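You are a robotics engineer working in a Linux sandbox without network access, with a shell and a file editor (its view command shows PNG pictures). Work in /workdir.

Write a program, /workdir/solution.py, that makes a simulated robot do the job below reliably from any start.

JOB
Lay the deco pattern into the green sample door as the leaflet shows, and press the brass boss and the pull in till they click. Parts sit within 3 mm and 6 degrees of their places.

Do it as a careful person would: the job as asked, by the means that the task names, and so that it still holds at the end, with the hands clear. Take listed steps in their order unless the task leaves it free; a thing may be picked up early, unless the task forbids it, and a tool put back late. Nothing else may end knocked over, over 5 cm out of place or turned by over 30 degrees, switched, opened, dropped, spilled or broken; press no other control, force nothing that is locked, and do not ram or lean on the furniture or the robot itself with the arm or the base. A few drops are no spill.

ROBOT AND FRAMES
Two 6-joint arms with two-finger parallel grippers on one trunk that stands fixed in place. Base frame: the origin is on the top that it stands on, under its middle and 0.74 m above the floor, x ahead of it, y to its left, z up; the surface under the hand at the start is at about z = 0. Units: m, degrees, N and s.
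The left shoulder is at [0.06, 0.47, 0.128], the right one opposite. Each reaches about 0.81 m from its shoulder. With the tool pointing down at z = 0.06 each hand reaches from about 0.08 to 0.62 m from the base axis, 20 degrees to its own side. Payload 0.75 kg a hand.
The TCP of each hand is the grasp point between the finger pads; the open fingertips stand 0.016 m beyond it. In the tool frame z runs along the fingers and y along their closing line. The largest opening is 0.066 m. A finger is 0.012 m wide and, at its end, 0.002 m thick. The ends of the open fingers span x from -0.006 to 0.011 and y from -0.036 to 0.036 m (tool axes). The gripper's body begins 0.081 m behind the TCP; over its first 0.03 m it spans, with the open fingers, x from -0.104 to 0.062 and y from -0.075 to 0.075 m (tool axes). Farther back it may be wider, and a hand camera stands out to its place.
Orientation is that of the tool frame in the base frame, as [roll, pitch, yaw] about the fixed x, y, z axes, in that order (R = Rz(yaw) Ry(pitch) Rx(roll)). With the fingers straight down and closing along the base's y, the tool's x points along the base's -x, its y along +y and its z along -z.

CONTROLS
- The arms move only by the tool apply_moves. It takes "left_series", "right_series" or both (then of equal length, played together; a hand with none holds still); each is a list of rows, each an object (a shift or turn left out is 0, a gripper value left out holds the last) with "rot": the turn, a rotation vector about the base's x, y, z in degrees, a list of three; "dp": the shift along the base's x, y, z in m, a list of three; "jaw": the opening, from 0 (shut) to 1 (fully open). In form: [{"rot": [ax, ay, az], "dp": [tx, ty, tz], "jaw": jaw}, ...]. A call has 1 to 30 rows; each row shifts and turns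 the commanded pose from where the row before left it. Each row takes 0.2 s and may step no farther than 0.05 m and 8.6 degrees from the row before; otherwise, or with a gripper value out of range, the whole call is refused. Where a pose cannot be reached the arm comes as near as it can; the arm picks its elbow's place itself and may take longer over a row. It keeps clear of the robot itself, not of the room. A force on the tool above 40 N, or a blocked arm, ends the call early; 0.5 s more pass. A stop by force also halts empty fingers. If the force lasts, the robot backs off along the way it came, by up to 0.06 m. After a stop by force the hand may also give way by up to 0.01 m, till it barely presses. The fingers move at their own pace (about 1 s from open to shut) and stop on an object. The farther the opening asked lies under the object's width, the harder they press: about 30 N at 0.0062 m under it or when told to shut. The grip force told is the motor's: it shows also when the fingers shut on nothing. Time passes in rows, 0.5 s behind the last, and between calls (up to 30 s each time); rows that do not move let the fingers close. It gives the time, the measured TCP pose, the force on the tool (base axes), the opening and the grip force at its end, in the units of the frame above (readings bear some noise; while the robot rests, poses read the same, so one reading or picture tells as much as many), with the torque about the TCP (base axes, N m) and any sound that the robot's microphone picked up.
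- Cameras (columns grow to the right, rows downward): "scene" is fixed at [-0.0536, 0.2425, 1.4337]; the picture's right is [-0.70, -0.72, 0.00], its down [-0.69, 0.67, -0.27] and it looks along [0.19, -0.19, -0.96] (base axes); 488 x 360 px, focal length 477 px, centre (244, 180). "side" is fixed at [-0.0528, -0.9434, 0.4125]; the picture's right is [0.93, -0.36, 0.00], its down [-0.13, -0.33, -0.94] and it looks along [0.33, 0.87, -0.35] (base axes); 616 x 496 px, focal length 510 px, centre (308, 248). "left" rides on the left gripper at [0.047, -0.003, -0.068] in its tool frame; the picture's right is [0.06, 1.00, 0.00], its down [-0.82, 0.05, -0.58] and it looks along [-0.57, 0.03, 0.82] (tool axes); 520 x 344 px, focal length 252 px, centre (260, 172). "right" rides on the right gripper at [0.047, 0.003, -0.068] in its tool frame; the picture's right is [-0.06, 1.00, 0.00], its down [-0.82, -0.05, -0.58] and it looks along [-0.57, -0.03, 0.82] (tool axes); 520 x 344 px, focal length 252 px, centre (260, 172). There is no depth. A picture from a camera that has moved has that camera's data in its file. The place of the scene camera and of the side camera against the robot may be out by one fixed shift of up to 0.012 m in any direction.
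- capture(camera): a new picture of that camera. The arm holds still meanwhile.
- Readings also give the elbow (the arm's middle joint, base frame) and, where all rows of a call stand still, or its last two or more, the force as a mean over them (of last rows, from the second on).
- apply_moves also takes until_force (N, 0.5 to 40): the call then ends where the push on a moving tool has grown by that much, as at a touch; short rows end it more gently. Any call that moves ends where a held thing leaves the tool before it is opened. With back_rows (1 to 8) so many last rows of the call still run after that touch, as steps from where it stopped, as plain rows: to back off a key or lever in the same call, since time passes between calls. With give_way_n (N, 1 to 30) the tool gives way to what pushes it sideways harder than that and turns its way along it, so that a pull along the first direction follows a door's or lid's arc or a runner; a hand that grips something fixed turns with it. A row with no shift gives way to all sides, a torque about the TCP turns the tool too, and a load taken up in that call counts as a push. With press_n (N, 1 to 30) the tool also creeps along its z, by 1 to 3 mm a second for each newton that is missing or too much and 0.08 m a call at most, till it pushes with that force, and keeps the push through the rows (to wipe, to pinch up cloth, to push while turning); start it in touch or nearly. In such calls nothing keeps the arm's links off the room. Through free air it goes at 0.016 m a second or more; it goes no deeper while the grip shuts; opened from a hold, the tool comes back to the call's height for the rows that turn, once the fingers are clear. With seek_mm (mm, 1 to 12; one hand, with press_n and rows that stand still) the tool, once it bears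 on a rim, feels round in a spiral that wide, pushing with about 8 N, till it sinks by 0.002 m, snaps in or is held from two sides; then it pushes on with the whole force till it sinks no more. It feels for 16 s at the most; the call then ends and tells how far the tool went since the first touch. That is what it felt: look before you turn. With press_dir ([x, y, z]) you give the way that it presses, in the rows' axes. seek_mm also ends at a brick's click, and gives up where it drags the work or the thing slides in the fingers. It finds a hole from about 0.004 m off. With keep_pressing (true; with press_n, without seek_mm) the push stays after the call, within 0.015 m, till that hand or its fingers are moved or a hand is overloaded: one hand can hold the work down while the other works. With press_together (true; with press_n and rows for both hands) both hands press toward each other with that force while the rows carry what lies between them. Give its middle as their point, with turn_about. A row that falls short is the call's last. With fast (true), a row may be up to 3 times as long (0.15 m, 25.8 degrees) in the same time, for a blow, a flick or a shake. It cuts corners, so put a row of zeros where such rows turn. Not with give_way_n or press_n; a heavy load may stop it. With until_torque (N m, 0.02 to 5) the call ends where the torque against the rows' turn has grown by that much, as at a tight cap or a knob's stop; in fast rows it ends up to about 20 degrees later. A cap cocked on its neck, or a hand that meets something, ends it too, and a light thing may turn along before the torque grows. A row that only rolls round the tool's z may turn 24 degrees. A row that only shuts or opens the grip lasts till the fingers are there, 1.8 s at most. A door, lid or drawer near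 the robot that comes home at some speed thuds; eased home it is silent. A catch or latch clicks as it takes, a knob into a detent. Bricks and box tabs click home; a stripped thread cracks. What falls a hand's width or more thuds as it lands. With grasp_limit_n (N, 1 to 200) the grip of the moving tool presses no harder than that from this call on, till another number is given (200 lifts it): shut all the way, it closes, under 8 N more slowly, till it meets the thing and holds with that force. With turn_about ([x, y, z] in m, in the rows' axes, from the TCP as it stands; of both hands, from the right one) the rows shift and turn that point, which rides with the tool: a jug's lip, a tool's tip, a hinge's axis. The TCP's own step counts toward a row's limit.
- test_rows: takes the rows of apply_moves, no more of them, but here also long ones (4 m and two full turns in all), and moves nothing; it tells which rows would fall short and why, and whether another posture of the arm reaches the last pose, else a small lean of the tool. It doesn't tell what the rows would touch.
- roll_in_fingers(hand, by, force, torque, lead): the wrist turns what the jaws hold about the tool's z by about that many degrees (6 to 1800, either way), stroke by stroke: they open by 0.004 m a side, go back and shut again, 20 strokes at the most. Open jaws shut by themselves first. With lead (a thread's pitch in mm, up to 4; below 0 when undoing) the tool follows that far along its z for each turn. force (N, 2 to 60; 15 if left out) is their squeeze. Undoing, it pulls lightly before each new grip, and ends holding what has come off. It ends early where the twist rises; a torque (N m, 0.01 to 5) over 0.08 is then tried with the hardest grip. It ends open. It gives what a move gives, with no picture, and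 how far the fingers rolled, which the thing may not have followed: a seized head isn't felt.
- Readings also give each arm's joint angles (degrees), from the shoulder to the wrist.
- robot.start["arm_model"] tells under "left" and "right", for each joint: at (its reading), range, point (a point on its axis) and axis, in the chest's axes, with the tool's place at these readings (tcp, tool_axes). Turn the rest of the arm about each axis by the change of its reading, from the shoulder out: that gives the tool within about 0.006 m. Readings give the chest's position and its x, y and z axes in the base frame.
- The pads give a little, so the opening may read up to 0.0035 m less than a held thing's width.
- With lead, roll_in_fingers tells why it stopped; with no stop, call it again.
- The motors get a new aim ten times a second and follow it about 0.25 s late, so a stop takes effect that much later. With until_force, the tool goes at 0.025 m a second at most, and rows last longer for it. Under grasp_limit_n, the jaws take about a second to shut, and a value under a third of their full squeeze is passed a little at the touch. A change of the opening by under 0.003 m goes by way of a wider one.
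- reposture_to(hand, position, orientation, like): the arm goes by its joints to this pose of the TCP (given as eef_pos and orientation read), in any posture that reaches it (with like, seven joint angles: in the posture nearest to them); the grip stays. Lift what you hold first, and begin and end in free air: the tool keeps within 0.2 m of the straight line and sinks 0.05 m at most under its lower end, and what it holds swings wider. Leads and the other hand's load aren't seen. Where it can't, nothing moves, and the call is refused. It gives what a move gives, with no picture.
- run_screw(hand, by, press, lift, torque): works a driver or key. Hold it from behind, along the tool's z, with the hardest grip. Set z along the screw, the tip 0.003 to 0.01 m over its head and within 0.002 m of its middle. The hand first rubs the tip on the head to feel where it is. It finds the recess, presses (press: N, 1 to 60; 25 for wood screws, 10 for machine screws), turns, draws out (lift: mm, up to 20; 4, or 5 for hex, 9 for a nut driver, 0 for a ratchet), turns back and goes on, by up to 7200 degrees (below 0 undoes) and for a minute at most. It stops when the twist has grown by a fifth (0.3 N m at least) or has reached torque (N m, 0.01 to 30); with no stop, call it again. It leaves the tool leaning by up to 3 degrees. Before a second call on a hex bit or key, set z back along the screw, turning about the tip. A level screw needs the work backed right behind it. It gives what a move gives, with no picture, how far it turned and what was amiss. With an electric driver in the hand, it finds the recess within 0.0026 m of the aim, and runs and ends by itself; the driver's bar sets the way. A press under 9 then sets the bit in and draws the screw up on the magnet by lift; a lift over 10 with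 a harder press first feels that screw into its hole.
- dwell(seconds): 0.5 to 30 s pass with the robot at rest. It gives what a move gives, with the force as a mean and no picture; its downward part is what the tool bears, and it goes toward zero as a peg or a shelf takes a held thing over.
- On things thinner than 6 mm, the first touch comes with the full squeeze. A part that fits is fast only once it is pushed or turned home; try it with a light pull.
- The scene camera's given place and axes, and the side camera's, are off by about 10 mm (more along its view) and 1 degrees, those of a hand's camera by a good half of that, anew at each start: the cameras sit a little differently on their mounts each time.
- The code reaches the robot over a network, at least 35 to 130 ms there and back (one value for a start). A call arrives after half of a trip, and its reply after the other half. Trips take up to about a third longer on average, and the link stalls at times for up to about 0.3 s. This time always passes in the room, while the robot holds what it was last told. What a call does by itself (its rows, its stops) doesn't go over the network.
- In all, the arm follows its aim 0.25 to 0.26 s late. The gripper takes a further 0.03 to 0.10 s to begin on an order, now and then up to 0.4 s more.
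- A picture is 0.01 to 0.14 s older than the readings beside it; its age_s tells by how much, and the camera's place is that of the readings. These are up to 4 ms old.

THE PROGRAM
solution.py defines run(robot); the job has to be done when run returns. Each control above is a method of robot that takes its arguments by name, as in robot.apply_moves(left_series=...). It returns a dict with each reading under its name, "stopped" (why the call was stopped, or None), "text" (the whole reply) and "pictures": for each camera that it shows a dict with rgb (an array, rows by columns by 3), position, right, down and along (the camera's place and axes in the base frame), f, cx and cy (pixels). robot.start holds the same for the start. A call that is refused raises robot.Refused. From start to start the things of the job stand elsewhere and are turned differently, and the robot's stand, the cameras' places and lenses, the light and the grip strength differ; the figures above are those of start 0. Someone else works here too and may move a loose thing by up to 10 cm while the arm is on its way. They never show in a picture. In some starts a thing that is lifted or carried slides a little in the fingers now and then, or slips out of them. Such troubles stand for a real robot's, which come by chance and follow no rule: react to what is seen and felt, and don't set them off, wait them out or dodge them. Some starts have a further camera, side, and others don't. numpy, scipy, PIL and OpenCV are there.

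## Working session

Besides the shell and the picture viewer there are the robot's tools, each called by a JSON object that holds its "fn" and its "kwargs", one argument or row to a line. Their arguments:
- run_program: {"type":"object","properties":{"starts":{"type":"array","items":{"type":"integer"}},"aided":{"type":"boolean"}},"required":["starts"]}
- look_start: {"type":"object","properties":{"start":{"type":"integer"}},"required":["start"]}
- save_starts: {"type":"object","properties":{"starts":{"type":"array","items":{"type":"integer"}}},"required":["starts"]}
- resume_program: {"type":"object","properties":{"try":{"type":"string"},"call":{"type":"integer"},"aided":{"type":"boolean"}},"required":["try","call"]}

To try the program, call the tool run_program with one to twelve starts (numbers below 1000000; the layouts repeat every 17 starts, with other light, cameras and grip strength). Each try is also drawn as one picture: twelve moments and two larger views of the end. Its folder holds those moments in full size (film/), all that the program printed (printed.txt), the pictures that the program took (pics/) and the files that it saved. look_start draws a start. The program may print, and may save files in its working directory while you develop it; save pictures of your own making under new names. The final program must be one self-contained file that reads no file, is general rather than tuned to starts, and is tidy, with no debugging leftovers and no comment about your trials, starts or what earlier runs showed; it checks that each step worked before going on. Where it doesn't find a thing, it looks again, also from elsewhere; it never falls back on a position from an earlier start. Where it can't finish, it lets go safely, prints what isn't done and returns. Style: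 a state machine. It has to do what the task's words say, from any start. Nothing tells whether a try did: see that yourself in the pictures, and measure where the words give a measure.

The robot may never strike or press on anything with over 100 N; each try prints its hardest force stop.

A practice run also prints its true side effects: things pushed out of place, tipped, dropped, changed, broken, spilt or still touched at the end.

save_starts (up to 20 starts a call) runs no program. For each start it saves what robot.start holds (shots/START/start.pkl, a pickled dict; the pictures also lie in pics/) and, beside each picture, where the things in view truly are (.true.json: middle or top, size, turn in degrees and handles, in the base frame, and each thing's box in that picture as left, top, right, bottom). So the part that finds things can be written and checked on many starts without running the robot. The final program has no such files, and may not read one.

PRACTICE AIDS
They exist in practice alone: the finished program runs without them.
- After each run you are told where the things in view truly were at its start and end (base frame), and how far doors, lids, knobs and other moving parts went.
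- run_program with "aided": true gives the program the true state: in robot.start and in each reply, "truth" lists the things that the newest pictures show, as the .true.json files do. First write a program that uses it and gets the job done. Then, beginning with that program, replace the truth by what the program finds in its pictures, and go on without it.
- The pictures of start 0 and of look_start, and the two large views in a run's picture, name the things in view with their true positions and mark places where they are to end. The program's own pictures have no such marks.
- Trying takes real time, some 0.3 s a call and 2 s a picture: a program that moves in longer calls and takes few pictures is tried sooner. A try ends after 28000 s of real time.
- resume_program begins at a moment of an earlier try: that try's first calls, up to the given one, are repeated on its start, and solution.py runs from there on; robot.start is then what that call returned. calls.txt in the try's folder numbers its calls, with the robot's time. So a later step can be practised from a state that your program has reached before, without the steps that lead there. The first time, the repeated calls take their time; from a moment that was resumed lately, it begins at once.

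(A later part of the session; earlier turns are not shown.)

View /workdir/v/sc0.png

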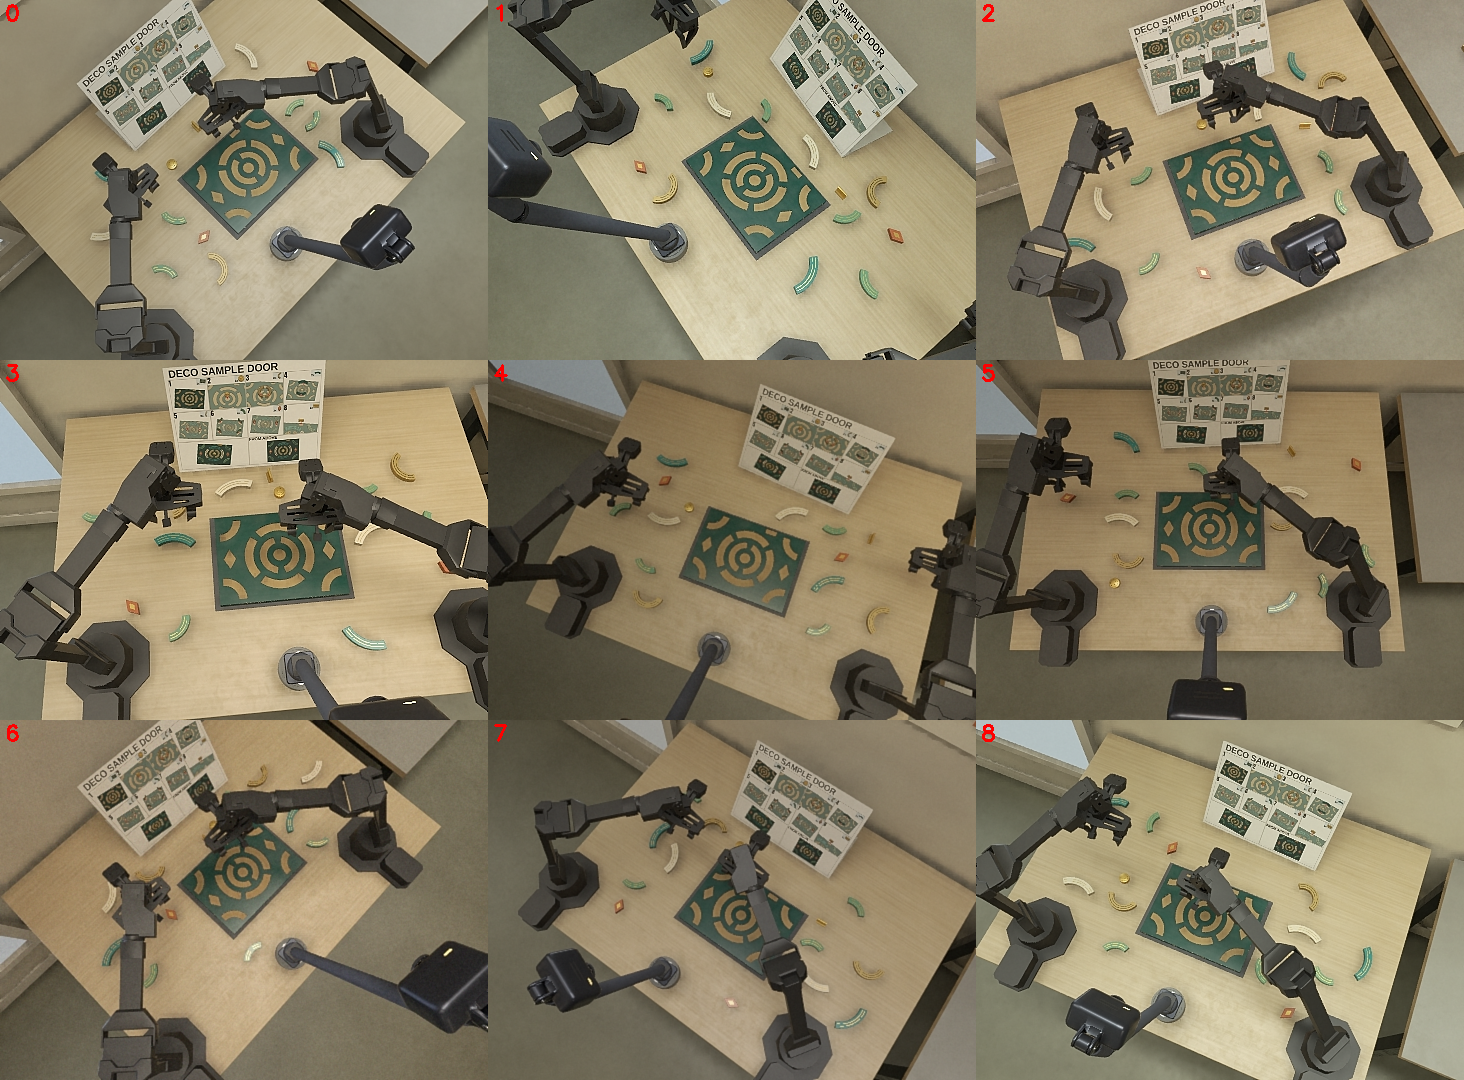

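View /workdir/v/sc1.png

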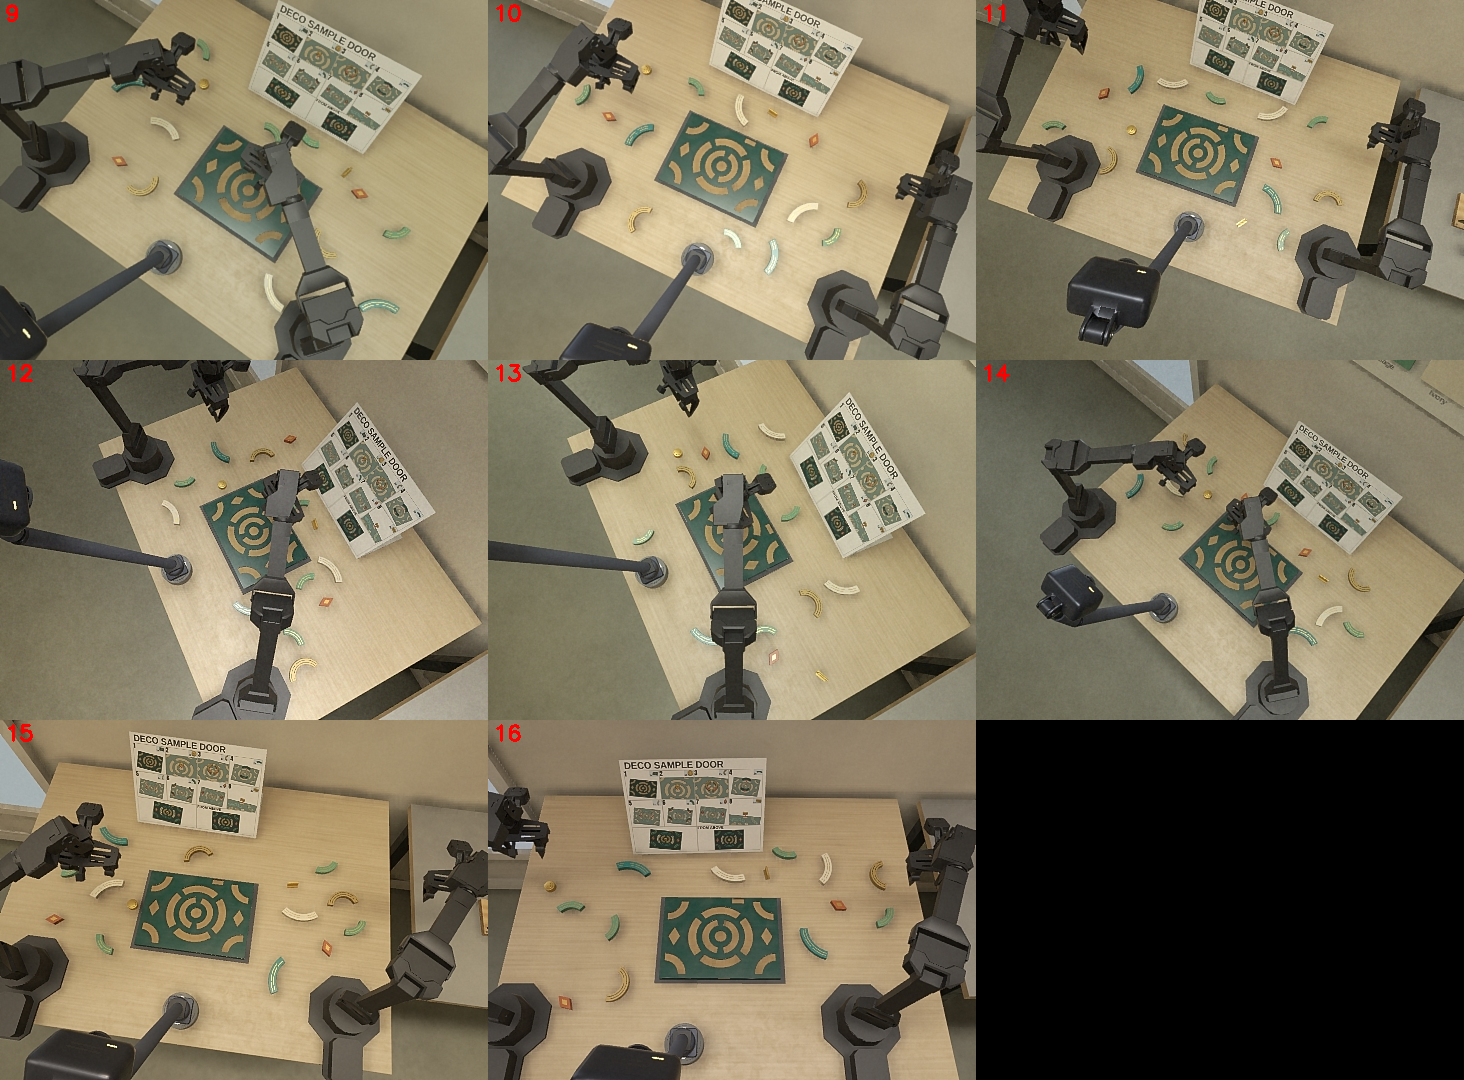

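```bash
cd /workdir; python3 -c "
import pickle,cv2,numpy as np,json,glob
ab={'gold half ring':'R','long teal arc':'T','long cream arc':'C','short green arc':'G','orange diamond':'D','round brass boss':'B','brass tab pull':'P','sample door':'door','leaflet':'leaf'}
for s in range(17):
    seen={}
    for f in glob.glob(f'shots/{s}/pics/*.true.json'):
        for x in json.load(open(f))['things']:
            seen[(x['name'],tuple(x.get('centre',x.get('top',[0]))))]=x
    print(s,' '.join(f\"{ab.get(k[0],k[0])}({k[1][0]:.2f},{k[1][1]:.2f},{x.get('yaw'):.0f})\" for k,x in sorted(seen.items())))
print(json.load(open('shots/15/pics/000_scene.true.json'))['things'][-3:])
"
```

```text
0 P(0.47,-0.07,-1) R(0.09,0.19,156) R(0.48,-0.24,73) leaf(0.65,-0.08,-88) C(0.41,0.35,67) C(0.54,-0.37,173) T(0.10,-0.32,176) T(0.53,0.23,34) D(0.19,0.16,-175) D(0.35,-0.50,-90) B(0.43,0.07,-72) door(0.25,-0.09,-90) G(0.20,0.31,-152) G(0.21,-0.35,103) G(0.29,-0.35,-94) G(0.30,0.19,29)
1 P(0.48,-0.17,-89) R(0.08,0.13,-156) R(0.57,-0.22,30) C(0.36,0.28,93) C(0.50,-0.01,-117) T(0.25,-0.29,-157) T(0.45,0.48,-163) D(0.06,0.25,-170) D(0.52,-0.35,-176) right-hand model door(0.37,-0.94,-90) B(0.41,0.41,-180) G(0.24,0.40,-79) G(0.36,-0.40,74) G(0.44,-0.23,156) G(0.48,0.18,-124)
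2 P(0.34,-0.32,71) R(0.47,-0.47,-90) R(0.52,0.35,70) leaf(0.65,-0.10,-87) C(0.31,0.36,4) C(0.46,-0.21,-39) T(0.22,0.46,-114) T(0.55,-0.38,2) D(0.01,0.14,-58) B(0.46,-0.01,69) door(0.25,-0.04,-90) G(0.07,-0.31,-9) G(0.09,0.28,118) G(0.20,-0.33,-178) G(0.35,0.22,111)
3 P(0.55,0.01,9) R(0.49,0.28,180) R(0.54,-0.38,19) leaf(0.69,0.06,-91) C(0.35,-0.25,-60) C(0.53,0.12,-76) T(0.06,-0.17,61) T(0.37,0.29,-97) D(0.19,0.41,-50) D(0.22,-0.43,-42) B(0.49,-0.01,-26) door(0.30,0.01,-90) G(0.13,0.29,140) G(0.35,-0.42,14) G(0.46,0.52,85) G(0.48,-0.26,91)
4 P(0.51,-0.36,177) R(0.06,0.26,93) R(0.27,-0.44,-19) C(0.33,0.32,100) C(0.51,-0.08,-60) T(0.32,-0.27,-52) T(0.54,0.38,100) D(0.42,-0.29,41) D(0.47,0.37,57) B(0.40,0.25,-20) door(0.30,0.01,-90) G(0.16,0.31,78) G(0.17,-0.28,123) G(0.32,0.47,-42) G(0.50,-0.24,102)
5 P(0.58,-0.28,-148) R(0.19,0.28,84) R(0.33,-0.25,121) leaf(0.70,-0.02,-87) C(0.33,0.30,-97) C(0.43,-0.27,-97) T(0.06,-0.23,122) T(0.62,0.30,-126) D(0.41,0.49,-161) D(0.54,-0.50,118) B(0.12,0.31,-93) door(0.30,0.01,-90) G(0.12,-0.36,178) G(0.21,-0.51,18) G(0.42,0.29,-88) G(0.51,0.05,-120)
6 P(0.47,-0.09,10) R(0.51,-0.39,96) R(0.52,0.13,57) leaf(0.69,-0.10,-92) C(0.38,-0.54,93) C(0.56,0.27,127) T(0.31,-0.36,-64) T(0.42,0.39,-82) D(0.23,-0.51,150) D(0.37,0.18,-87) B(0.49,-0.14,104) door(0.30,-0.09,-90) G(0.10,0.08,-88) G(0.19,-0.35,53) G(0.27,0.36,113) G(0.52,-0.26,-12)
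7 P(0.44,-0.32,-86) R(0.38,-0.53,105) R(0.52,0.18,-69) leaf(0.68,-0.05,-91) C(0.25,-0.40,89) C(0.33,0.23,-158) T(0.22,-0.56,152) T(0.38,0.32,2) D(0.05,-0.23,-174) D(0.09,0.27,-77) B(0.51,0.06,-6) door(0.30,-0.09,-90) G(0.18,0.28,117) G(0.35,-0.34,-75) G(0.55,-0.39,-111) G(0.56,0.32,-69)
8 P(0.27,-0.29,-128) R(0.24,0.28,87) R(0.50,-0.28,-135) leaf(0.70,-0.06,-93) C(0.24,0.43,-91) C(0.37,-0.30,-91) T(0.35,-0.51,179) T(0.56,0.47,-61) D(0.12,-0.34,-126) D(0.48,0.21,74) B(0.32,0.31,5) door(0.30,0.01,-90) G(0.10,0.23,-70) G(0.20,-0.22,34) G(0.26,-0.40,69) G(0.55,0.31,0)
9 P(0.52,-0.31,168) R(0.13,0.18,144) R(0.28,-0.36,66) leaf(0.69,-0.10,-87) C(0.09,-0.31,54) C(0.32,0.24,-93) T(0.23,-0.58,-59) T(0.38,0.42,-44) D(0.15,0.29,8) D(0.48,-0.37,11) B(0.51,0.23,-108) door(0.30,-0.09,-90) G(0.44,-0.53,134) G(0.50,-0.05,-108) G(0.54,-0.15,81) G(0.61,0.30,-123)
10 P(0.54,-0.02,79) R(0.04,0.23,-14) R(0.40,-0.39,176) C(0.28,-0.24,-37) C(0.51,0.08,33) T(0.10,-0.21,-166) T(0.28,0.36,-28) D(0.30,0.48,178) D(0.51,-0.18,-92) B(0.50,0.44,-30) door(0.30,0.06,-90) G(0.10,-0.07,-113) G(0.24,-0.36,157) G(0.33,0.60,177) G(0.52,0.26,-115)
11 P(0.07,-0.16,143) R(0.12,0.34,-176) R(0.26,-0.42,-81) C(0.47,0.24,107) C(0.48,-0.14,126) T(0.19,-0.24,-134) T(0.44,0.37,-179) D(0.31,-0.21,-24) D(0.35,0.46,-112) B(0.25,0.31,-91) G(0.07,-0.31,-4) G(0.17,0.57,-69) G(0.47,0.07,83) G(0.51,-0.30,-50)
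12 P(0.51,-0.06,77) R(0.23,-0.46,5) R(0.47,0.29,-11) leaf(0.68,-0.03,-92) C(0.07,0.21,-83) C(0.47,-0.23,-78) T(0.16,-0.23,141) T(0.33,0.37,103) D(0.40,-0.32,90) D(0.61,0.30,76) B(0.28,0.23,6) door(0.30,0.01,-90) G(0.15,0.31,171) G(0.25,-0.37,-63) G(0.38,-0.23,13) G(0.50,0.03,-3)
13 P(0.33,-0.52,-66) R(0.25,0.27,-81) R(0.42,-0.32,-85) leaf(0.70,-0.04,-95) C(0.53,-0.32,142) C(0.61,0.29,123) T(0.07,-0.27,135) T(0.44,0.31,90) D(0.23,-0.41,124) D(0.35,0.33,-17) B(0.26,0.37,44) door(0.30,0.01,-90) G(0.02,0.13,-172) G(0.24,-0.33,-25) G(0.50,0.15,69) G(0.51,-0.03,-171)
14 P(0.46,-0.34,-84) R(0.54,-0.44,79) R(0.54,0.40,93) leaf(0.70,-0.15,-90) C(0.35,0.31,86) C(0.38,-0.43,-14) T(0.26,0.42,-165) T(0.26,-0.41,-75) D(0.50,-0.23,-119) D(0.51,0.07,119) B(0.42,0.19,-89) door(0.30,-0.09,-90) G(0.24,0.20,141) G(0.39,-0.53,95) G(0.51,-0.06,170) G(0.52,0.27,24)
15 P(0.44,-0.29,99) R(0.42,-0.45,-76) R(0.52,0.05,-65) left-hand model door(0.45,-0.97,-90) C(0.34,-0.32,89) C(0.35,0.31,-55) T(0.14,-0.26,-9) T(0.54,0.34,68) D(0.22,0.45,12) D(0.24,-0.41,111) right-hand model door(0.37,-0.94,-90) B(0.30,0.22,-91) G(0.16,0.27,48) G(0.32,-0.49,127) G(0.40,0.44,131) G(0.52,-0.40,119)
16 P(0.52,-0.23,11) R(0.15,0.19,161) R(0.51,-0.59,-2) C(0.51,-0.11,71) C(0.53,-0.42,170) T(0.28,-0.36,37) T(0.53,0.19,-105) D(0.11,0.33,-43) D(0.41,-0.45,149) B(0.47,0.44,-172) G(0.33,0.23,169) G(0.36,-0.59,139) G(0.40,0.36,-84) G(0.59,-0.29,73)
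[{'name': 'brass tab pull', 'centre': [0.443, -0.286, 0.015], 'size': [0.034, 0.014, 0.029], 'yaw': 99.0, 'tilt': 0, 'foot_top_z': [0.0, 0.029], 'box': [287, 162, 299, 168]}, {'name': 'right-hand model door', 'centre': [0.374, -0.94, 0.042], 'size': [0.063, 0.007, 0.072], 'yaw': -90.0, 'tilt': 0, 'foot_top_z': [0.006, 0.078]}, {'name': 'left-hand model door', 'centre': [0.454, -0.975, 0.042], 'size': [0.063, 0.007, 0.072], 'yaw': -90.0, 'tilt': 0, 'foot_top_z': [0.006, 0.078]}]
```

{"fn": "look_start", "kwargs": {
  "start": 16
}}

```text
clock: 0.0
left_eef_pos: [0.4419, 0.4052, 0.2377]
left_orientation: [179.8, -0.8, 179.9]
left_contact_force: [-0.2, -0.3, 0.0]
left_moment: [0.01, 0.05, 0.02]
left_grip_width: 0.0661
left_grasp_force: 0.1
left_joint angles: [9.7, 6.0, 0.0, 80.7, -0.1, 94.1, 9.5]
left_elbow: [0.1491, 0.4552, 0.4199]
right_eef_pos: [0.3885, -0.6236, 0.205]
right_orientation: [179.4, -1.4, 179.8]
right_contact_force: [0.5, -0.1, 0.5]
right_moment: [0.0, 0.01, 0.01]
right_grip_width: 0.0661
right_grasp_force: 0.1
right_joint angles: [-25.0, 1.8, 0.0, 92.3, 0.0, 87.5, -24.8]
right_elbow: [0.122, -0.499, 0.426]
chest position: [-0.0, -0.0, 0.128]
chest axes: [[1.0, 0.0, 0.0], [0.0, 1.0, 0.0], [0.0, 0.0, 1.0]]
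pictures: runs/002_start16/pics/000_scene.png, runs/002_start16/pics/000_right.png, runs/002_start16/pics/000_left.png, runs/002_start16/pics/000_side.png
```

```bash
cd /workdir; python3 -c "
import cv2,numpy as np
a=cv2.imread('runs/002_start16/pics/000_scene.png');b=cv2.imread('runs/002_start16/pics/000_side.png')
a=cv2.resize(a,None,fx=2,fy=2,interpolation=cv2.INTER_CUBIC);b=cv2.resize(b,None,fx=720/496,fy=720/496,interpolation=cv2.INTER_CUBIC)
cv2.imwrite('v/a.png',np.hstack([a,b[:720]]))
"; ls runs runs/*
```

```text
runs:
002_start16

runs/002_start16:
pics
```

View /workdir/v/a.png

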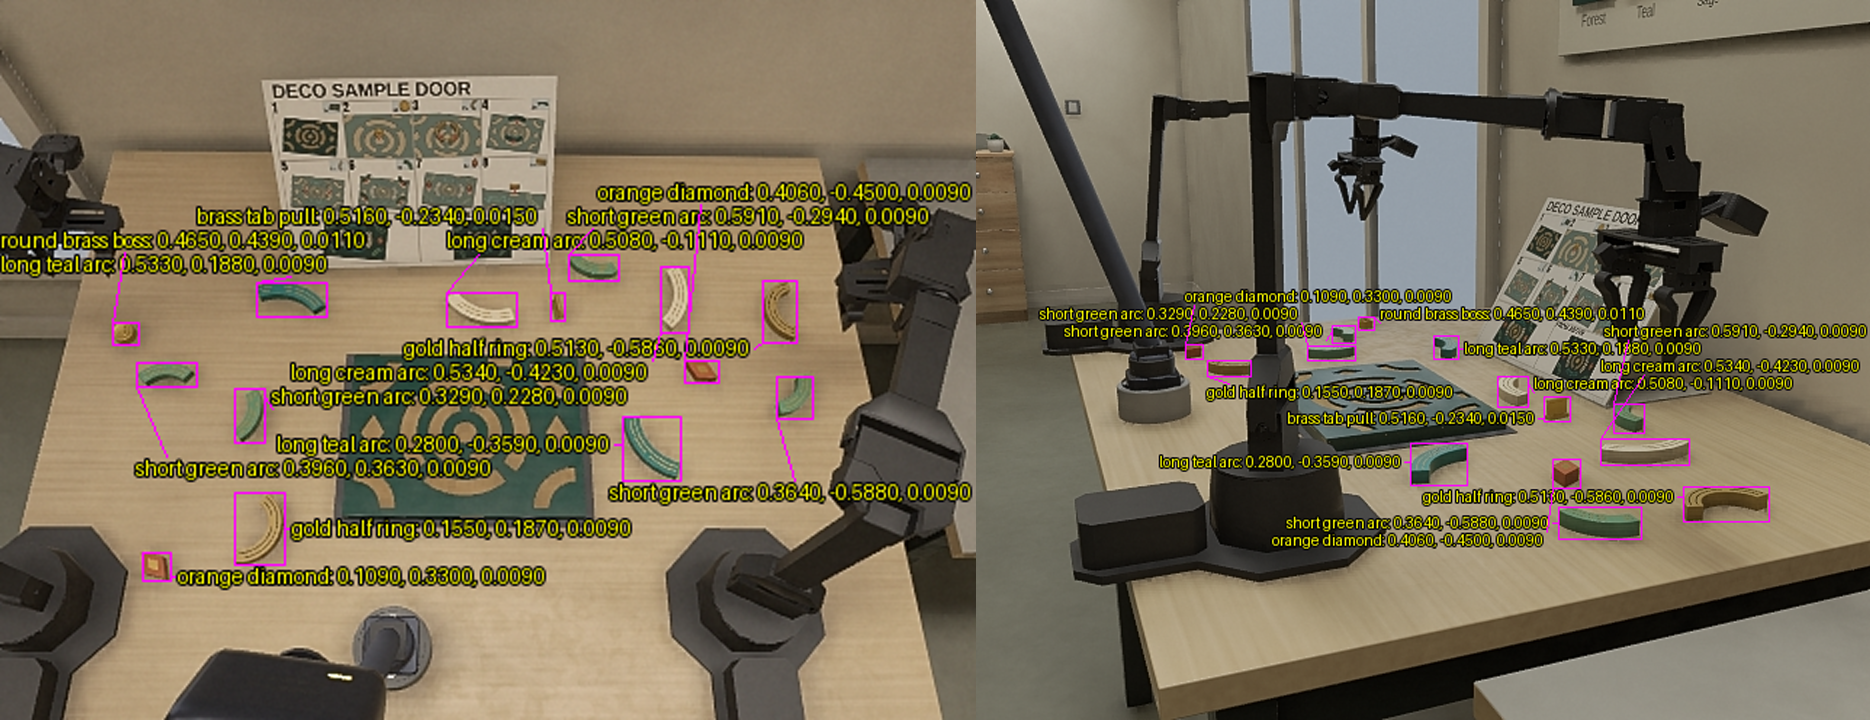

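View /workdir/v/sd0.png

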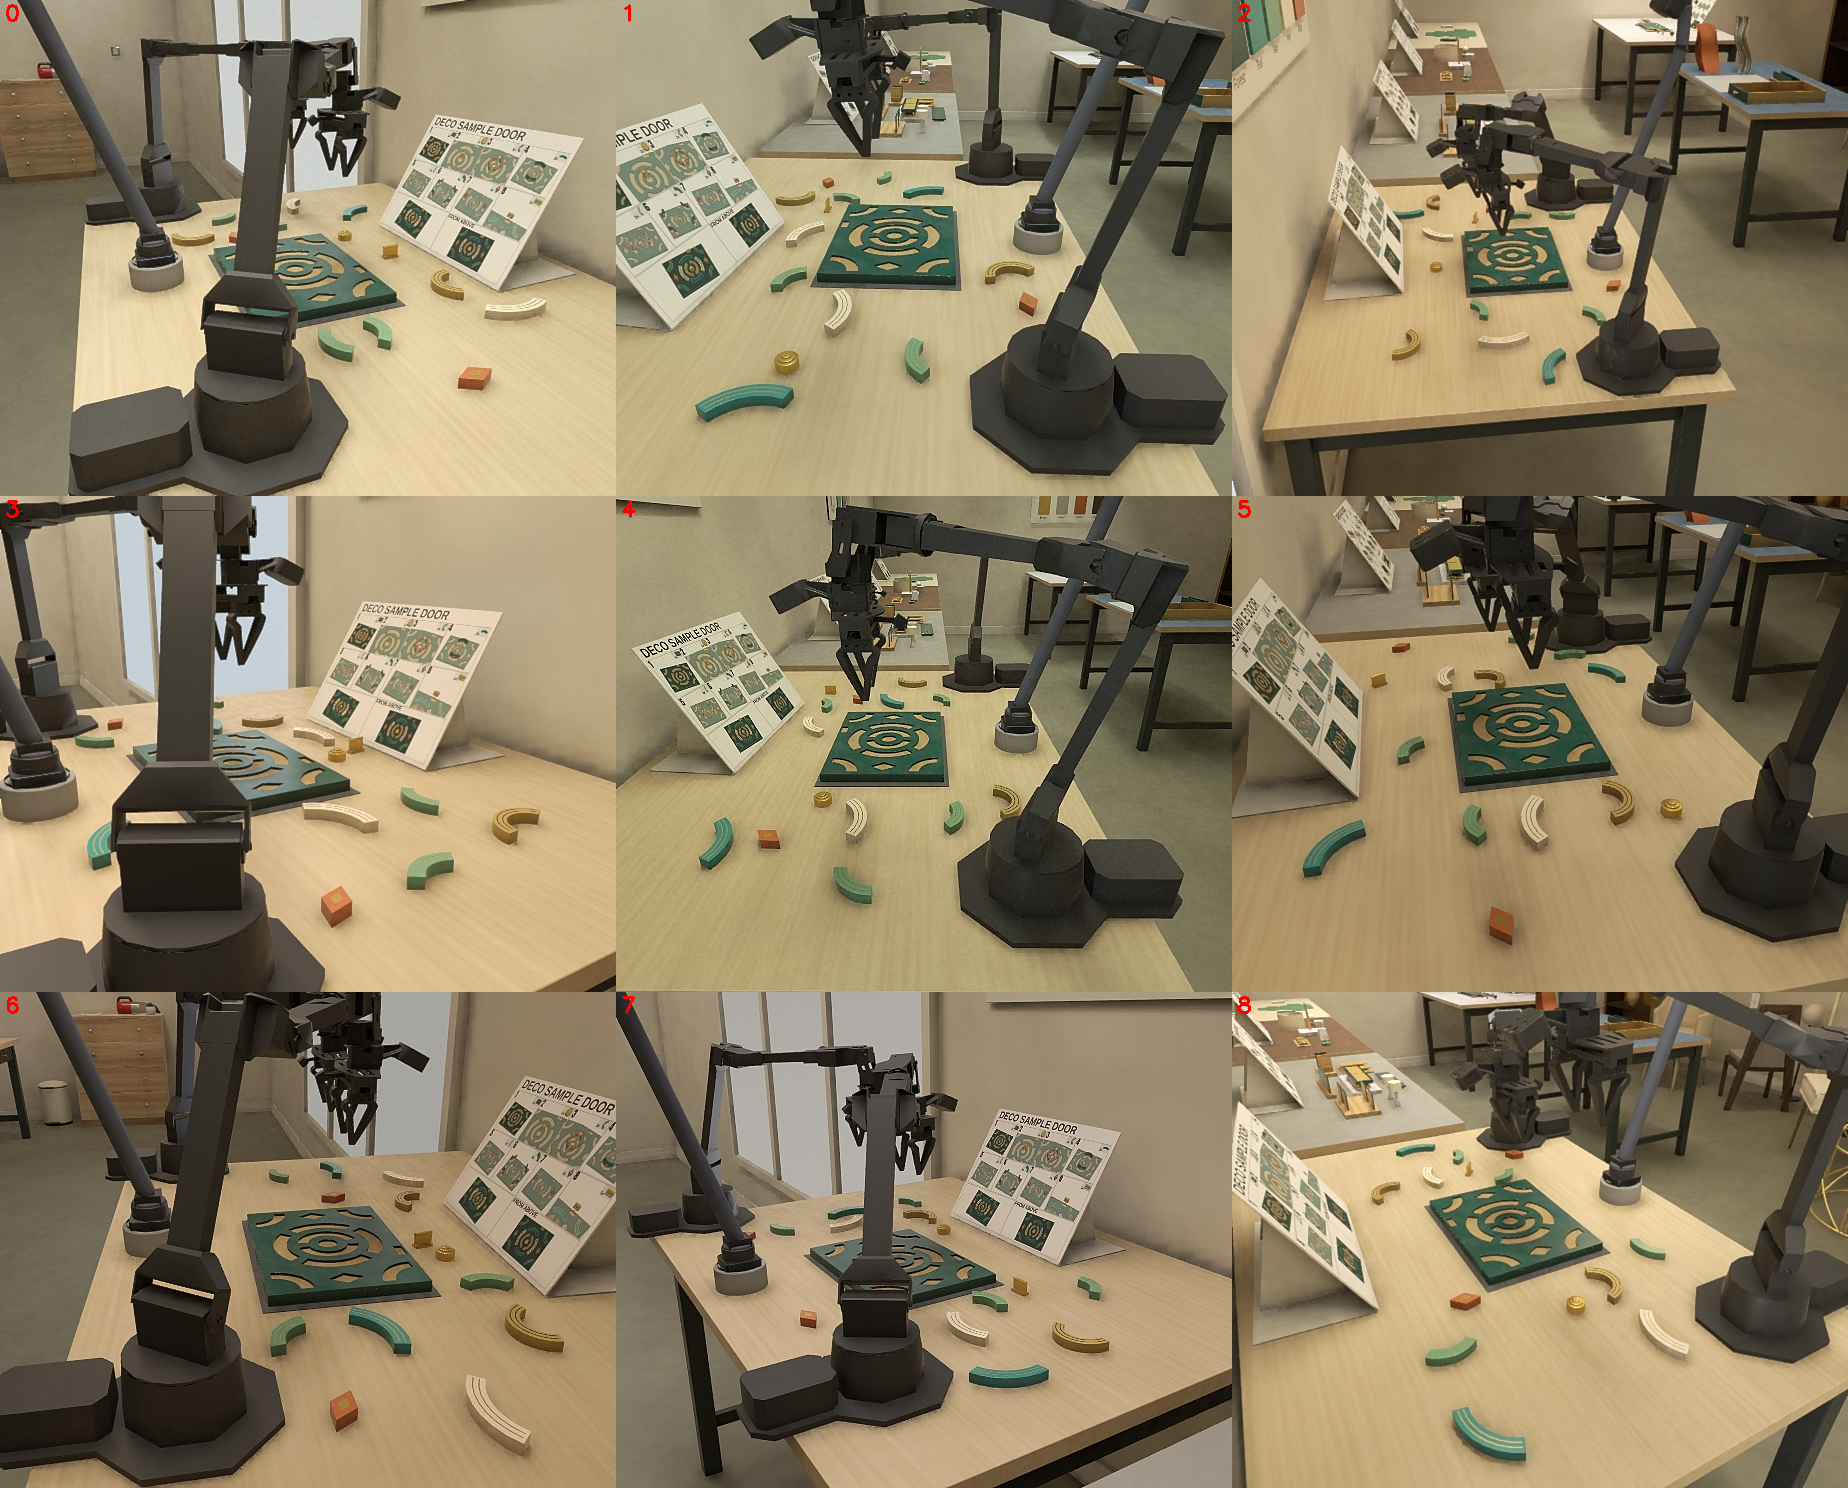

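```bash
cd /workdir; cat > solution.py <<'EOF'
import numpy as np, pickle, time, os
from scipy.spatial.transform import Rotation as Rot
LOG=[]
def pose(r,h):
    return np.array(r[h+'_eef_pos']), Rot.from_euler('xyz',r[h+'_orientation'],degrees=True)
def down(yaw,pitch=0):
    return Rot.from_euler('z',yaw,degrees=True)*Rot.from_euler('y',pitch,degrees=True)*Rot.from_euler('xyz',[180,0,180],degrees=True)
def run(robot):
    print(os.getcwd(), os.listdir('.'), [m for m in dir(robot) if not m.startswith('_')])
    print(robot.start.keys())
    cmd={h:pose(robot.start,h) for h in('left','right')}
    def go(h,p,R,jaw=None,**kw):
        p0,R0=cmd[h]; p=np.array(p,float)
        rv=(R*R0.inv()).as_rotvec(degrees=True); d=p-p0
        n=int(max(1,np.ceil(np.linalg.norm(d)/0.04),np.ceil(np.linalg.norm(rv)/8)))
        rows=[{'dp':(d/n).tolist(),'rot':(rv/n).tolist()} for _ in range(n)]
        if jaw is not None: rows[0]['jaw']=jaw
        t=time.time()
        r=robot.apply_moves(**{h+'_series':rows},**kw)
        cmd[h]=(p,R)
        q,Q=pose(r,h)
        print(h,p,'err',np.round((q-p)*1000,1),np.round((Q*R.inv()).as_rotvec(degrees=True),1),r['stopped'],r[h+'_contact_force'],r[h+'_joint angles'],list(r['pictures']),round(time.time()-t,2),r['clock'])
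        LOG.append(('move',h,p,R.as_matrix(),r))
        return r
    def cap(c):
        t=time.time()
        r=robot.capture(camera=c); LOG.append(('cap',c,r)); print('cap',c,round(time.time()-t,2),r.keys() if len(LOG)<4 else '')
        return r
    r=go('left',[0.3,0.5,0.25],down(0)); print(r['text'])
    r=cap('left'); print(r['text'])
    go('right',[0.45,-0.09,0.2],down(0,-25)); cap('right')
    go('right',[0.50,0.02,0.2],down(0,-25)); cap('right')
    go('right',[0.50,-0.18,0.2],down(0,-25)); cap('right')
    for p,y,pi in [([0.2,-0.09,0.2],0,0),([0.25,-0.09,0.2],0,25),([0.25,-0.09,0.15],0,0),([0.25,-0.09,0.15],45,0),([0.25,-0.09,0.15],90,0),([0.25,-0.09,0.15],135,0),([0.25,-0.09,0.15],180,0),([0.25,-0.09,0.15],90,0),([0.25,-0.09,0.15],0,0),([0.25,-0.09,0.15],-45,0),([0.25,-0.09,0.15],-90,0),([0.25,-0.09,0.1],0,0),([0.25,-0.09,0.06],0,0),([0.25,-0.19,0.06],0,0),([0.33,-0.19,0.06],0,0),([0.33,-0.0,0.06],0,0),([0.2,-0.0,0.06],0,0),([0.2,-0.18,0.06],0,0)]:
        go('right',p,down(y,pi)); cap('right')
    for j in (0.75,0.5,0.25,0):
        go('right',[0.2,-0.18,0.06],down(0),jaw=j); cap('right')
    go('right',[0.3,-0.5,0.25],down(0),jaw=1); cap('scene'); cap('side')
    r=robot.test_rows(right_series=[{'dp':[0.0,0.9,0]}]); print(r)
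    pickle.dump(LOG,open('log.pkl','wb'))
EOF
```

```text
(no output)
```

{"fn": "run_program", "kwargs": {
  "starts": [0],
  "aided": true
}}

```text
start 0: the program ran to its end; ended at 52 s after 56 calls; force stops 0; side effects: none; picture: runs/003_start0/film.png
truly, at the start (base frame, m): gold half ring middle [0.094, 0.189, 0.009], turned 156.0 degrees; gold half ring middle [0.485, -0.242, 0.009], turned 73.0 degrees; long teal arc middle [0.097, -0.315, 0.009], turned 176.0 degrees; long teal arc middle [0.533, 0.232, 0.009], turned 34.0 degrees; long cream arc middle [0.405, 0.355, 0.009], turned 67.0 degrees; long cream arc middle [0.536, -0.371, 0.009], turned 173.0 degrees; short green arc middle [0.298, 0.187, 0.009], turned 29.0 degrees; short green arc middle [0.201, 0.312, 0.009], turned -152.0 degrees; short green arc middle [0.293, -0.346, 0.009], turned -94.0 degrees; short green arc middle [0.214, -0.354, 0.009], turned 103.0 degrees; orange diamond middle [0.192, 0.16, 0.009], turned -175.0 degrees; orange diamond middle [0.351, -0.499, 0.009], turned -90.0 degrees; round brass boss middle [0.432, 0.072, 0.011], turned -72.0 degrees; brass tab pull middle [0.471, -0.071, 0.015], turned -1.0 degrees; sample door middle [0.25, -0.09, 0.012], turned -90.0 degrees; leaflet middle [0.652, -0.083, 0.133], turned -88.0 degrees
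truly, at the end (base frame, m): gold half ring middle [0.094, 0.189, 0.009], turned 156.0 degrees; gold half ring middle [0.485, -0.242, 0.009], turned 73.0 degrees; long teal arc middle [0.097, -0.315, 0.009], turned 176.0 degrees; long teal arc middle [0.533, 0.232, 0.009], turned 34.0 degrees; long cream arc middle [0.405, 0.355, 0.009], turned 67.0 degrees; long cream arc middle [0.536, -0.371, 0.009], turned 173.0 degrees; short green arc middle [0.298, 0.187, 0.009], turned 29.0 degrees; short green arc middle [0.201, 0.312, 0.009], turned -152.0 degrees; short green arc middle [0.293, -0.346, 0.009], turned -94.0 degrees; short green arc middle [0.214, -0.354, 0.009], turned 103.0 degrees; orange diamond middle [0.192, 0.16, 0.009], turned -175.0 degrees; orange diamond middle [0.351, -0.499, 0.009], turned -90.0 degrees; round brass boss middle [0.432, 0.072, 0.011], turned -72.0 degrees; brass tab pull middle [0.471, -0.071, 0.015], turned -1.0 degrees
.7, 1.5, -2.1] [-22.1, -23.9, 0.0, 109.4, 1.0, 94.9, -21.9] [] 2.43 51.6
cap scene 1.05 
cap side 0.75 
{'stopped': None, 'text': 'right hand would fall short: row 1 (row 1: the arm is stretched; short by 0.353 m and 0.0 degrees; no clear posture reaches the last pose from here)', 'right hand would fall short': 'row 1 (row 1: the arm is stretched; short by 0.353 m and 0.0 degrees; no clear posture reaches the last pose from here)', 'truth': [{'name': 'gold half ring', 'centre': [0.094, 0.189, 0.009], 'size': [0.103, 0.045, 0.017], 'yaw': 156.0, 'tilt': 0, 'foot_top_z': [0.0, 0.017]}, {'name': 'gold half ring', 'centre': [0.485, -0.242, 0.009], 'size': [0.103, 0.045, 0.017], 'yaw': 73.0, 'tilt': 0, 'foot_top_z': [0.0, 0.017]}, {'name': 'long teal arc', 'centre': [0.097, -0.315, 0.009], 'size': [0.117, 0.037, 0.017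], 'yaw': 176.0, 'tilt': 0, 'foot_top_z': [0.0, 0.017]}, {'name': 'long teal arc', 'centre': [0.533, 0.232, 0.009], 'size': [0.117, 0.037, 0.017], 'yaw': 34.0, 'tilt': 0, 'foot_top_z': [0.0, 0.017]}, {'name': 'long cream arc', 'centre': [0.405, 0.355, 0.009], 'size': [0.117, 0.037, 0.017], 'yaw': 67.0, 'tilt': 0, 'foot_top_z': [0.0, 0.017]}, {'name': 'long cream arc', 'centre': [0.536, -0.371, 0.009], 'size': [0.117, 0.037, 0.017], 'yaw': 173.0, 'tilt': 0, 'foot_top_z': [0.0, 0.017]}, {'name': 'short green arc', 'centre': [0.298, 0.187, 0.009], 'size': [0.083, 0.031, 0.017], 'yaw': 29.0, 'tilt': 0, 'foot_top_z': [0.0, 0.017]}, {'name': 'short green arc', 'centre': [0.201, 0.312, 0.009], 'size': [0.083, 0.031, 0.017], 'yaw': -152.0, 'tilt': 0, 'foot_top_z': [0.0, 0.017]}, {'name': 'short green arc', 'centre': [0.293, -0.346, 0.009], 'size': [0.083, 0.031, 0.017], 'yaw': -94.0, 'tilt': 0, 'foot_top_z': [0.0, 0.017]}, {'name': 'short green arc', 'centre': [0.214, -0.354, 0.009], 'size': [0.083, 0.031, 0.017], 'yaw': 103.0, 'tilt': 0, 'foot_top_z': [0.0, 0.017]}, {'name': 'orange diamond', 'centre': [0.192, 0.16, 0.009], 'size': [0.032, 0.054, 0.017], 'yaw': -175.0, 'tilt': 0, 'foot_top_z': [0.0, 0.017]}, {'name': 'orange diamond', 'centre': [0.351, -0.499, 0.009], 'size': [0.032, 0.054, 0.017], 'yaw': -90.0, 'tilt': 0, 'foot_top_z': [0.0, 0.017]}, {'name': 'round brass boss', 'centre': [0.432, 0.072, 0.011], 'size': [0.033, 0.033, 0.022], 'yaw': -72.0, 'tilt': 0, 'foot_top_z': [0.0, 0.022]}, {'name': 'brass tab pull', 'centre': [0.471, -0.071, 0.015], 'size': [0.034, 0.014, 0.029], 'yaw': -1.0, 'tilt': 0, 'foot_top_z': [0.0, 0.029]}], 'pictures': {}}
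```

```bash
cd /workdir; ls runs/003_start0 runs/003_start0/pics | head -30; cut -c1-260 runs/003_start0/printed.txt | grep -v '^cap' | head -90; head -5 runs/003_start0/calls.txt | cut -c1-200
```

```text
runs/003_start0:
calls.txt
film
film.png
log.pkl
pics
printed.txt
solution.py

runs/003_start0/pics:
000_left.json
000_left.png
000_right.json
000_right.png
000_scene.json
000_scene.png
000_side.json
000_side.png
002_left.json
002_left.png
004_right.json
004_right.png
007_right.json
007_right.png
009_right.json
009_right.png
011_right.json
011_right.png
014_right.json
014_right.png
/workdir/runs/003_start0 ['.link', 'solution.py', 'printed.txt', 'pics'] ['Refused', 'start']
dict_keys(['stopped', 'text', 'clock', 'left_eef_pos', 'left_orientation', 'left_contact_force', 'left_moment', 'left_grip_width', 'left_grasp_force', 'left_joint angles', 'left_elbow', 'right_eef_pos', 'right_orientation', 'right_contact_force', 'right_moment
left [0.3  0.5  0.25] err [ 3.9 -3.5  1.6] [-0.5  0.2  0. ] None [1.5, 0.6, 0.3] [-6.6, -21.1, 0.0, 106.9, 0.5, 94.6, -6.6] [] 1.65 2.2
clock: 2.2
left_eef_pos: [0.3039, 0.4965, 0.2516]
left_orientation: [-179.5, -0.2, -180.0]
left_contact_force: [1.5, 0.6, 0.3]
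left_moment: [0.06, -0.08, 0.01]
left_grip_width: 0.066
left_grasp_force: 0.1
left_joint angles: [-6.6, -21.1, 0.0, 106.9, 0.5, 94.6, -6.6]
left_elbow: [0.0082, 0.4641, 0.429]
right_eef_pos: [0.3404, -0.092, 0.2139]
right_orientation: [-179.1, -0.7, -179.7]
right_contact_force: [-1.4, -3.2, -1.5]
right_moment: [0.09, -0.06, -0.02]
right_grip_width: 0.066
right_grasp_force: 0.1
right_joint angles: [53.4, 24.1, 0.0, 59.0, 0.0, 98.0, 53.1]
right_elbow: [0.1651, -0.328, 0.3781]
left joints allow a turn about the tool's z of: [160.0, -180.0]
chest position: [-0.0001, -0.0001, 0.1281]
chest axes: [[1.0, 0.0, 0.0], [0.0, 1.0, 0.0], [0.0, 0.0, 1.0]]
taken
right [ 0.45 -0.09  0.2 ] err [-1.   0.7  6. ] [0.4 0.2 0.5] None [0.8, 0.6, 1.6] [51.2, 26.5, 0.0, 60.1, -19.2, 77.5, 52.3] [] 1.04 3.8
right [0.5  0.02 0.2 ] err [-23.4 -51.4  -0.1] [0.3 0.3 0.4] None [-2.4, -2.5, -0.9] [52.7, 51.9, 0.0, 15.6, -19.3, 96.3, 47.4] [] 1.16 5.2
right [ 0.5  -0.18  0.2 ] err [-21.7 -49.4  -5.3] [-0.1  0.8  0.2] None [3.0, 3.3, 1.3] [35.6, 11.0, 0.0, 85.5, -15.4, 64.3, 39.7] [] 1.67 7.2
right [ 0.2  -0.09  0.2 ] err [-22.4 -51.6   0.5] [-0.3 -0.7 -0. ] None [1.8, 2.7, 0.8] [70.7, -1.7, 0.0, 97.3, -0.7, 84.4, 70.6] [] 2.14 9.8
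right [ 0.25 -0.09  0.2 ] err [-22.7 -53.4   3.4] [-0.2 -0.9 -0.8] None [-2.1, -2.9, -1.1] [52.6, 10.1, 0.0, 85.1, 19.4, 99.3, 54.2] [] 1.1 11.3
right [ 0.25 -0.09  0.15] err [-23.1 -52.5  -0.7] [-0.4  0.4 -0.1] None [2.1, 4.4, 0.5] [62.9, 3.7, 0.0, 100.7, 0.3, 76.2, 62.8] [] 1.33 12.9
right [ 0.25 -0.09  0.15] err [-23.6 -52.6  -1.2] [-0.   0.8 -0. ] None [-0.8, -0.1, -0.8] [62.6, 3.6, 0.0, 100.9, 0.8, 76.0, 17.4] [] 1.3 14.9
right [ 0.25 -0.09  0.15] err [-23.6 -53.5   1.4] [-0.2  1.5 -0.2] None [-1.9, -2.4, -0.8] [62.3, 3.6, 0.0, 100.4, 1.2, 76.9, -27.8] [] 1.7 16.9
right [ 0.25 -0.09  0.15] err [-23.6 -55.3   2.6] [-1.   1.7 -0.4] None [-1.8, -2.8, -1.5] [62.3, 3.8, 0.0, 99.9, 1.0, 78.0, -72.6] [] 1.55 18.8
right [ 0.25 -0.09  0.15] err [-23.7 -53.6   2.4] [-1.7  1.  -0.6] None [-1.6, -4.3, -1.6] [62.9, 4.2, 0.0, 99.4, 0.1, 78.4, -116.6] [] 1.61 20.8
right [ 0.25 -0.09  0.15] err [-23.2 -52.2   0.3] [-0.5  1.8  0.3] None [1.7, 4.4, 0.9] [62.3, 4.2, 0.0, 99.9, 1.3, 77.2, -28.3] [] 2.64 24.1
right [ 0.25 -0.09  0.15] err [-22.5 -52.3  -0.8] [-0.4  0.1  0.2] None [1.4, 2.9, 0.4] [63.0, 3.7, 0.0, 100.7, -0.1, 76.0, 62.7] [] 2.65 27.3
right [ 0.25 -0.09  0.15] err [-22.4 -53.5  -0.4] [-1.1 -0.6  0.2] None [-0.3, -2.3, -0.7] [63.4, 3.6, 0.0, 100.7, -1.1, 76.3, 108.5] [] 1.58 29.2
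right [ 0.25 -0.09  0.15] err [-24.  -54.6   2.4] [-1.8 -0.5  0.5] None [-0.3, -2.4, -1.8] [63.6, 3.7, 0.0, 100.1, -1.2, 77.5, 153.4] [] 1.68 31.3
right [ 0.25 -0.09  0.1 ] err [-23.8 -51.2   7.6] [ 0.6 -0.7 -0.1] None [0.5, 0.8, 1.7] [63.3, 5.5, 0.0, 106.8, -0.3, 66.9, 63.5] [] 2.19 34.5
right [ 0.25 -0.09  0.06] err [-24.  -52.7   8.2] [ 0.6 -0.6 -0.1] None [-0.2, 1.0, 1.3] [63.3, 8.5, 0.0, 111.1, -0.3, 59.6, 63.4] [] 0.94 35.7
right [ 0.25 -0.19  0.06] err [-23.5 -49.8   4.6] [-0.  -0.1 -0.1] None [2.9, 2.3, -1.2] [54.2, -4.6, 0.0, 128.6, -0.1, 56.0, 54.3] [] 1.06 37.1
right [ 0.33 -0.19  0.06] err [-27.6 -55.3   3.8] [ 0.4 -0.3 -0.1] None [-1.4, -2.2, -1.4] [42.7, 3.1, 0.0, 119.3, 0.2, 57.2, 42.7] [] 0.76 38.5
right [ 0.33 -0.    0.06] err [-26.3 -51.1   2.5] [ 0.3 -0.1  0. ] None [-3.3, -3.9, -0.6] [59.8, 29.6, 0.0, 79.3, 0.1, 70.8, 59.7] [] 1.23 40.4
right [ 0.2  -0.    0.06] err [-24.  -50.8  -2.6] [-0.8 -0.1 -0. ] None [1.1, 4.8, -0.9] [74.6, 21.7, 0.0, 93.5, -0.3, 65.6, 74.7] [] 1.29 42.0
right [ 0.2  -0.18  0.06] err [-25.2 -53.5   4.8] [ 0.1 -0.3 -0.2] None [1.6, 2.9, -0.2] [64.3, -8.5, 0.0, 132.8, -0.3, 55.6, 64.6] [] 1.42 43.8
right [ 0.2  -0.18  0.06] err [-25.3 -54.5   4.6] [ 0.1 -0.2  0. ] None [1.3, 3.2, 0.7] [64.2, -8.6, 0.0, 133.0, -0.2, 55.5, 64.3] [] 0.97 45.2
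right [ 0.2  -0.18  0.06] err [-25.1 -54.8   4.5] [ 0.1 -0.2  0.1] None [1.1, 2.7, 0.2] [64.0, -8.7, 0.0, 133.0, -0.1, 55.5, 64.0] [] 1.0 46.4
right [ 0.2  -0.18  0.06] err [-24.7 -55.1   4.4] [-0.  -0.3 -0.1] None [0.7, 2.1, -0.9] [64.1, -8.7, 0.0, 133.1, -0.3, 55.5, 64.3] [] 1.1 47.6
right [ 0.2  -0.18  0.06] err [-24.9 -55.    4.4] [ 0.1 -0.3 -0.1] None [0.2, 2.4, 0.2] [64.1, -8.7, 0.0, 133.1, -0.2, 55.4, 64.3] [] 1.18 48.8
right [ 0.3  -0.5   0.25] err [-24.9 -53.5   0.5] [ 1.1 -0.  -0.1] None [-1.7, 1.5, -2.1] [-22.1, -23.9, 0.0, 109.4, 1.0, 94.9, -21.9] [] 2.43 51.6
{'stopped': None, 'text': 'right hand would fall short: row 1 (row 1: the arm is stretched; short by 0.353 m and 0.0 degrees; no clear posture reaches the last pose from here)', 'right hand would fall short': 'row 1 (row 1: the arm is stretched; short by 0.353
1 2.2 s apply_moves
2 2.4 s capture
3 3.8 s apply_moves
4 4.0 s capture
5 5.2 s apply_moves
```

```bash
cd /workdir; cat > mont.py <<'EOF'
import cv2,sys,numpy as np,os
def mont(ims,cols,out,scale=1.0,labels=None):
    o=[]
    for i,im in enumerate(ims):
        if isinstance(im,str):
            lab=os.path.basename(im)[:-4]; im=cv2.imread(im)
        else: lab=labels[i] if labels else ''
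        if scale!=1: im=cv2.resize(im,None,fx=scale,fy=scale,interpolation=cv2.INTER_CUBIC if scale>1 else cv2.INTER_AREA)
        im=im.copy(); cv2.putText(im,str(lab),(3,14),0,0.45,(0,0,255),1,cv2.LINE_AA); o.append(im)
    H=max(i.shape[0] for i in o);W=max(i.shape[1] for i in o)
    o=[cv2.copyMakeBorder(i,0,H-i.shape[0],0,W-i.shape[1],0) for i in o]
    while len(o)%cols: o.append(o[0]*0)
    cv2.imwrite(out,np.vstack([np.hstack(o[i:i+cols]) for i in range(0,len(o),cols)]))
if __name__=='__main__':
    mont(sys.argv[4:],int(sys.argv[1]),sys.argv[3],float(sys.argv[2]))
EOF
ls runs/003_start0/pics/*.png | xargs -n1 basename | tr '\n' ' '; python3 -c "
import cv2
a=cv2.imread('runs/003_start0/pics/004_right.png')
cv2.imwrite('v/a.png',cv2.resize(a[::-1,::-1],None,fx=2.6,fy=2.6,interpolation=cv2.INTER_CUBIC))"
python3 mont.py 3 1 v/b.png $(ls runs/003_start0/pics/*right.png | sed -n '5,7p;9p;16,21p;23p;26p')
```

```text
000_left.png 000_right.png 000_scene.png 000_side.png 002_left.png 004_right.png 007_right.png 009_right.png 011_right.png 014_right.png 016_right.png 018_right.png 021_right.png 023_right.png 025_right.png 028_right.png 030_right.png 033_right.png 035_right.png 038_right.png 040_right.png 042_right.png 044_right.png 047_right.png 049_right.png 051_right.png 053_right.png 056_right.png 058_right.png 060_right.png 063_scene.png 064_side.png 
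```

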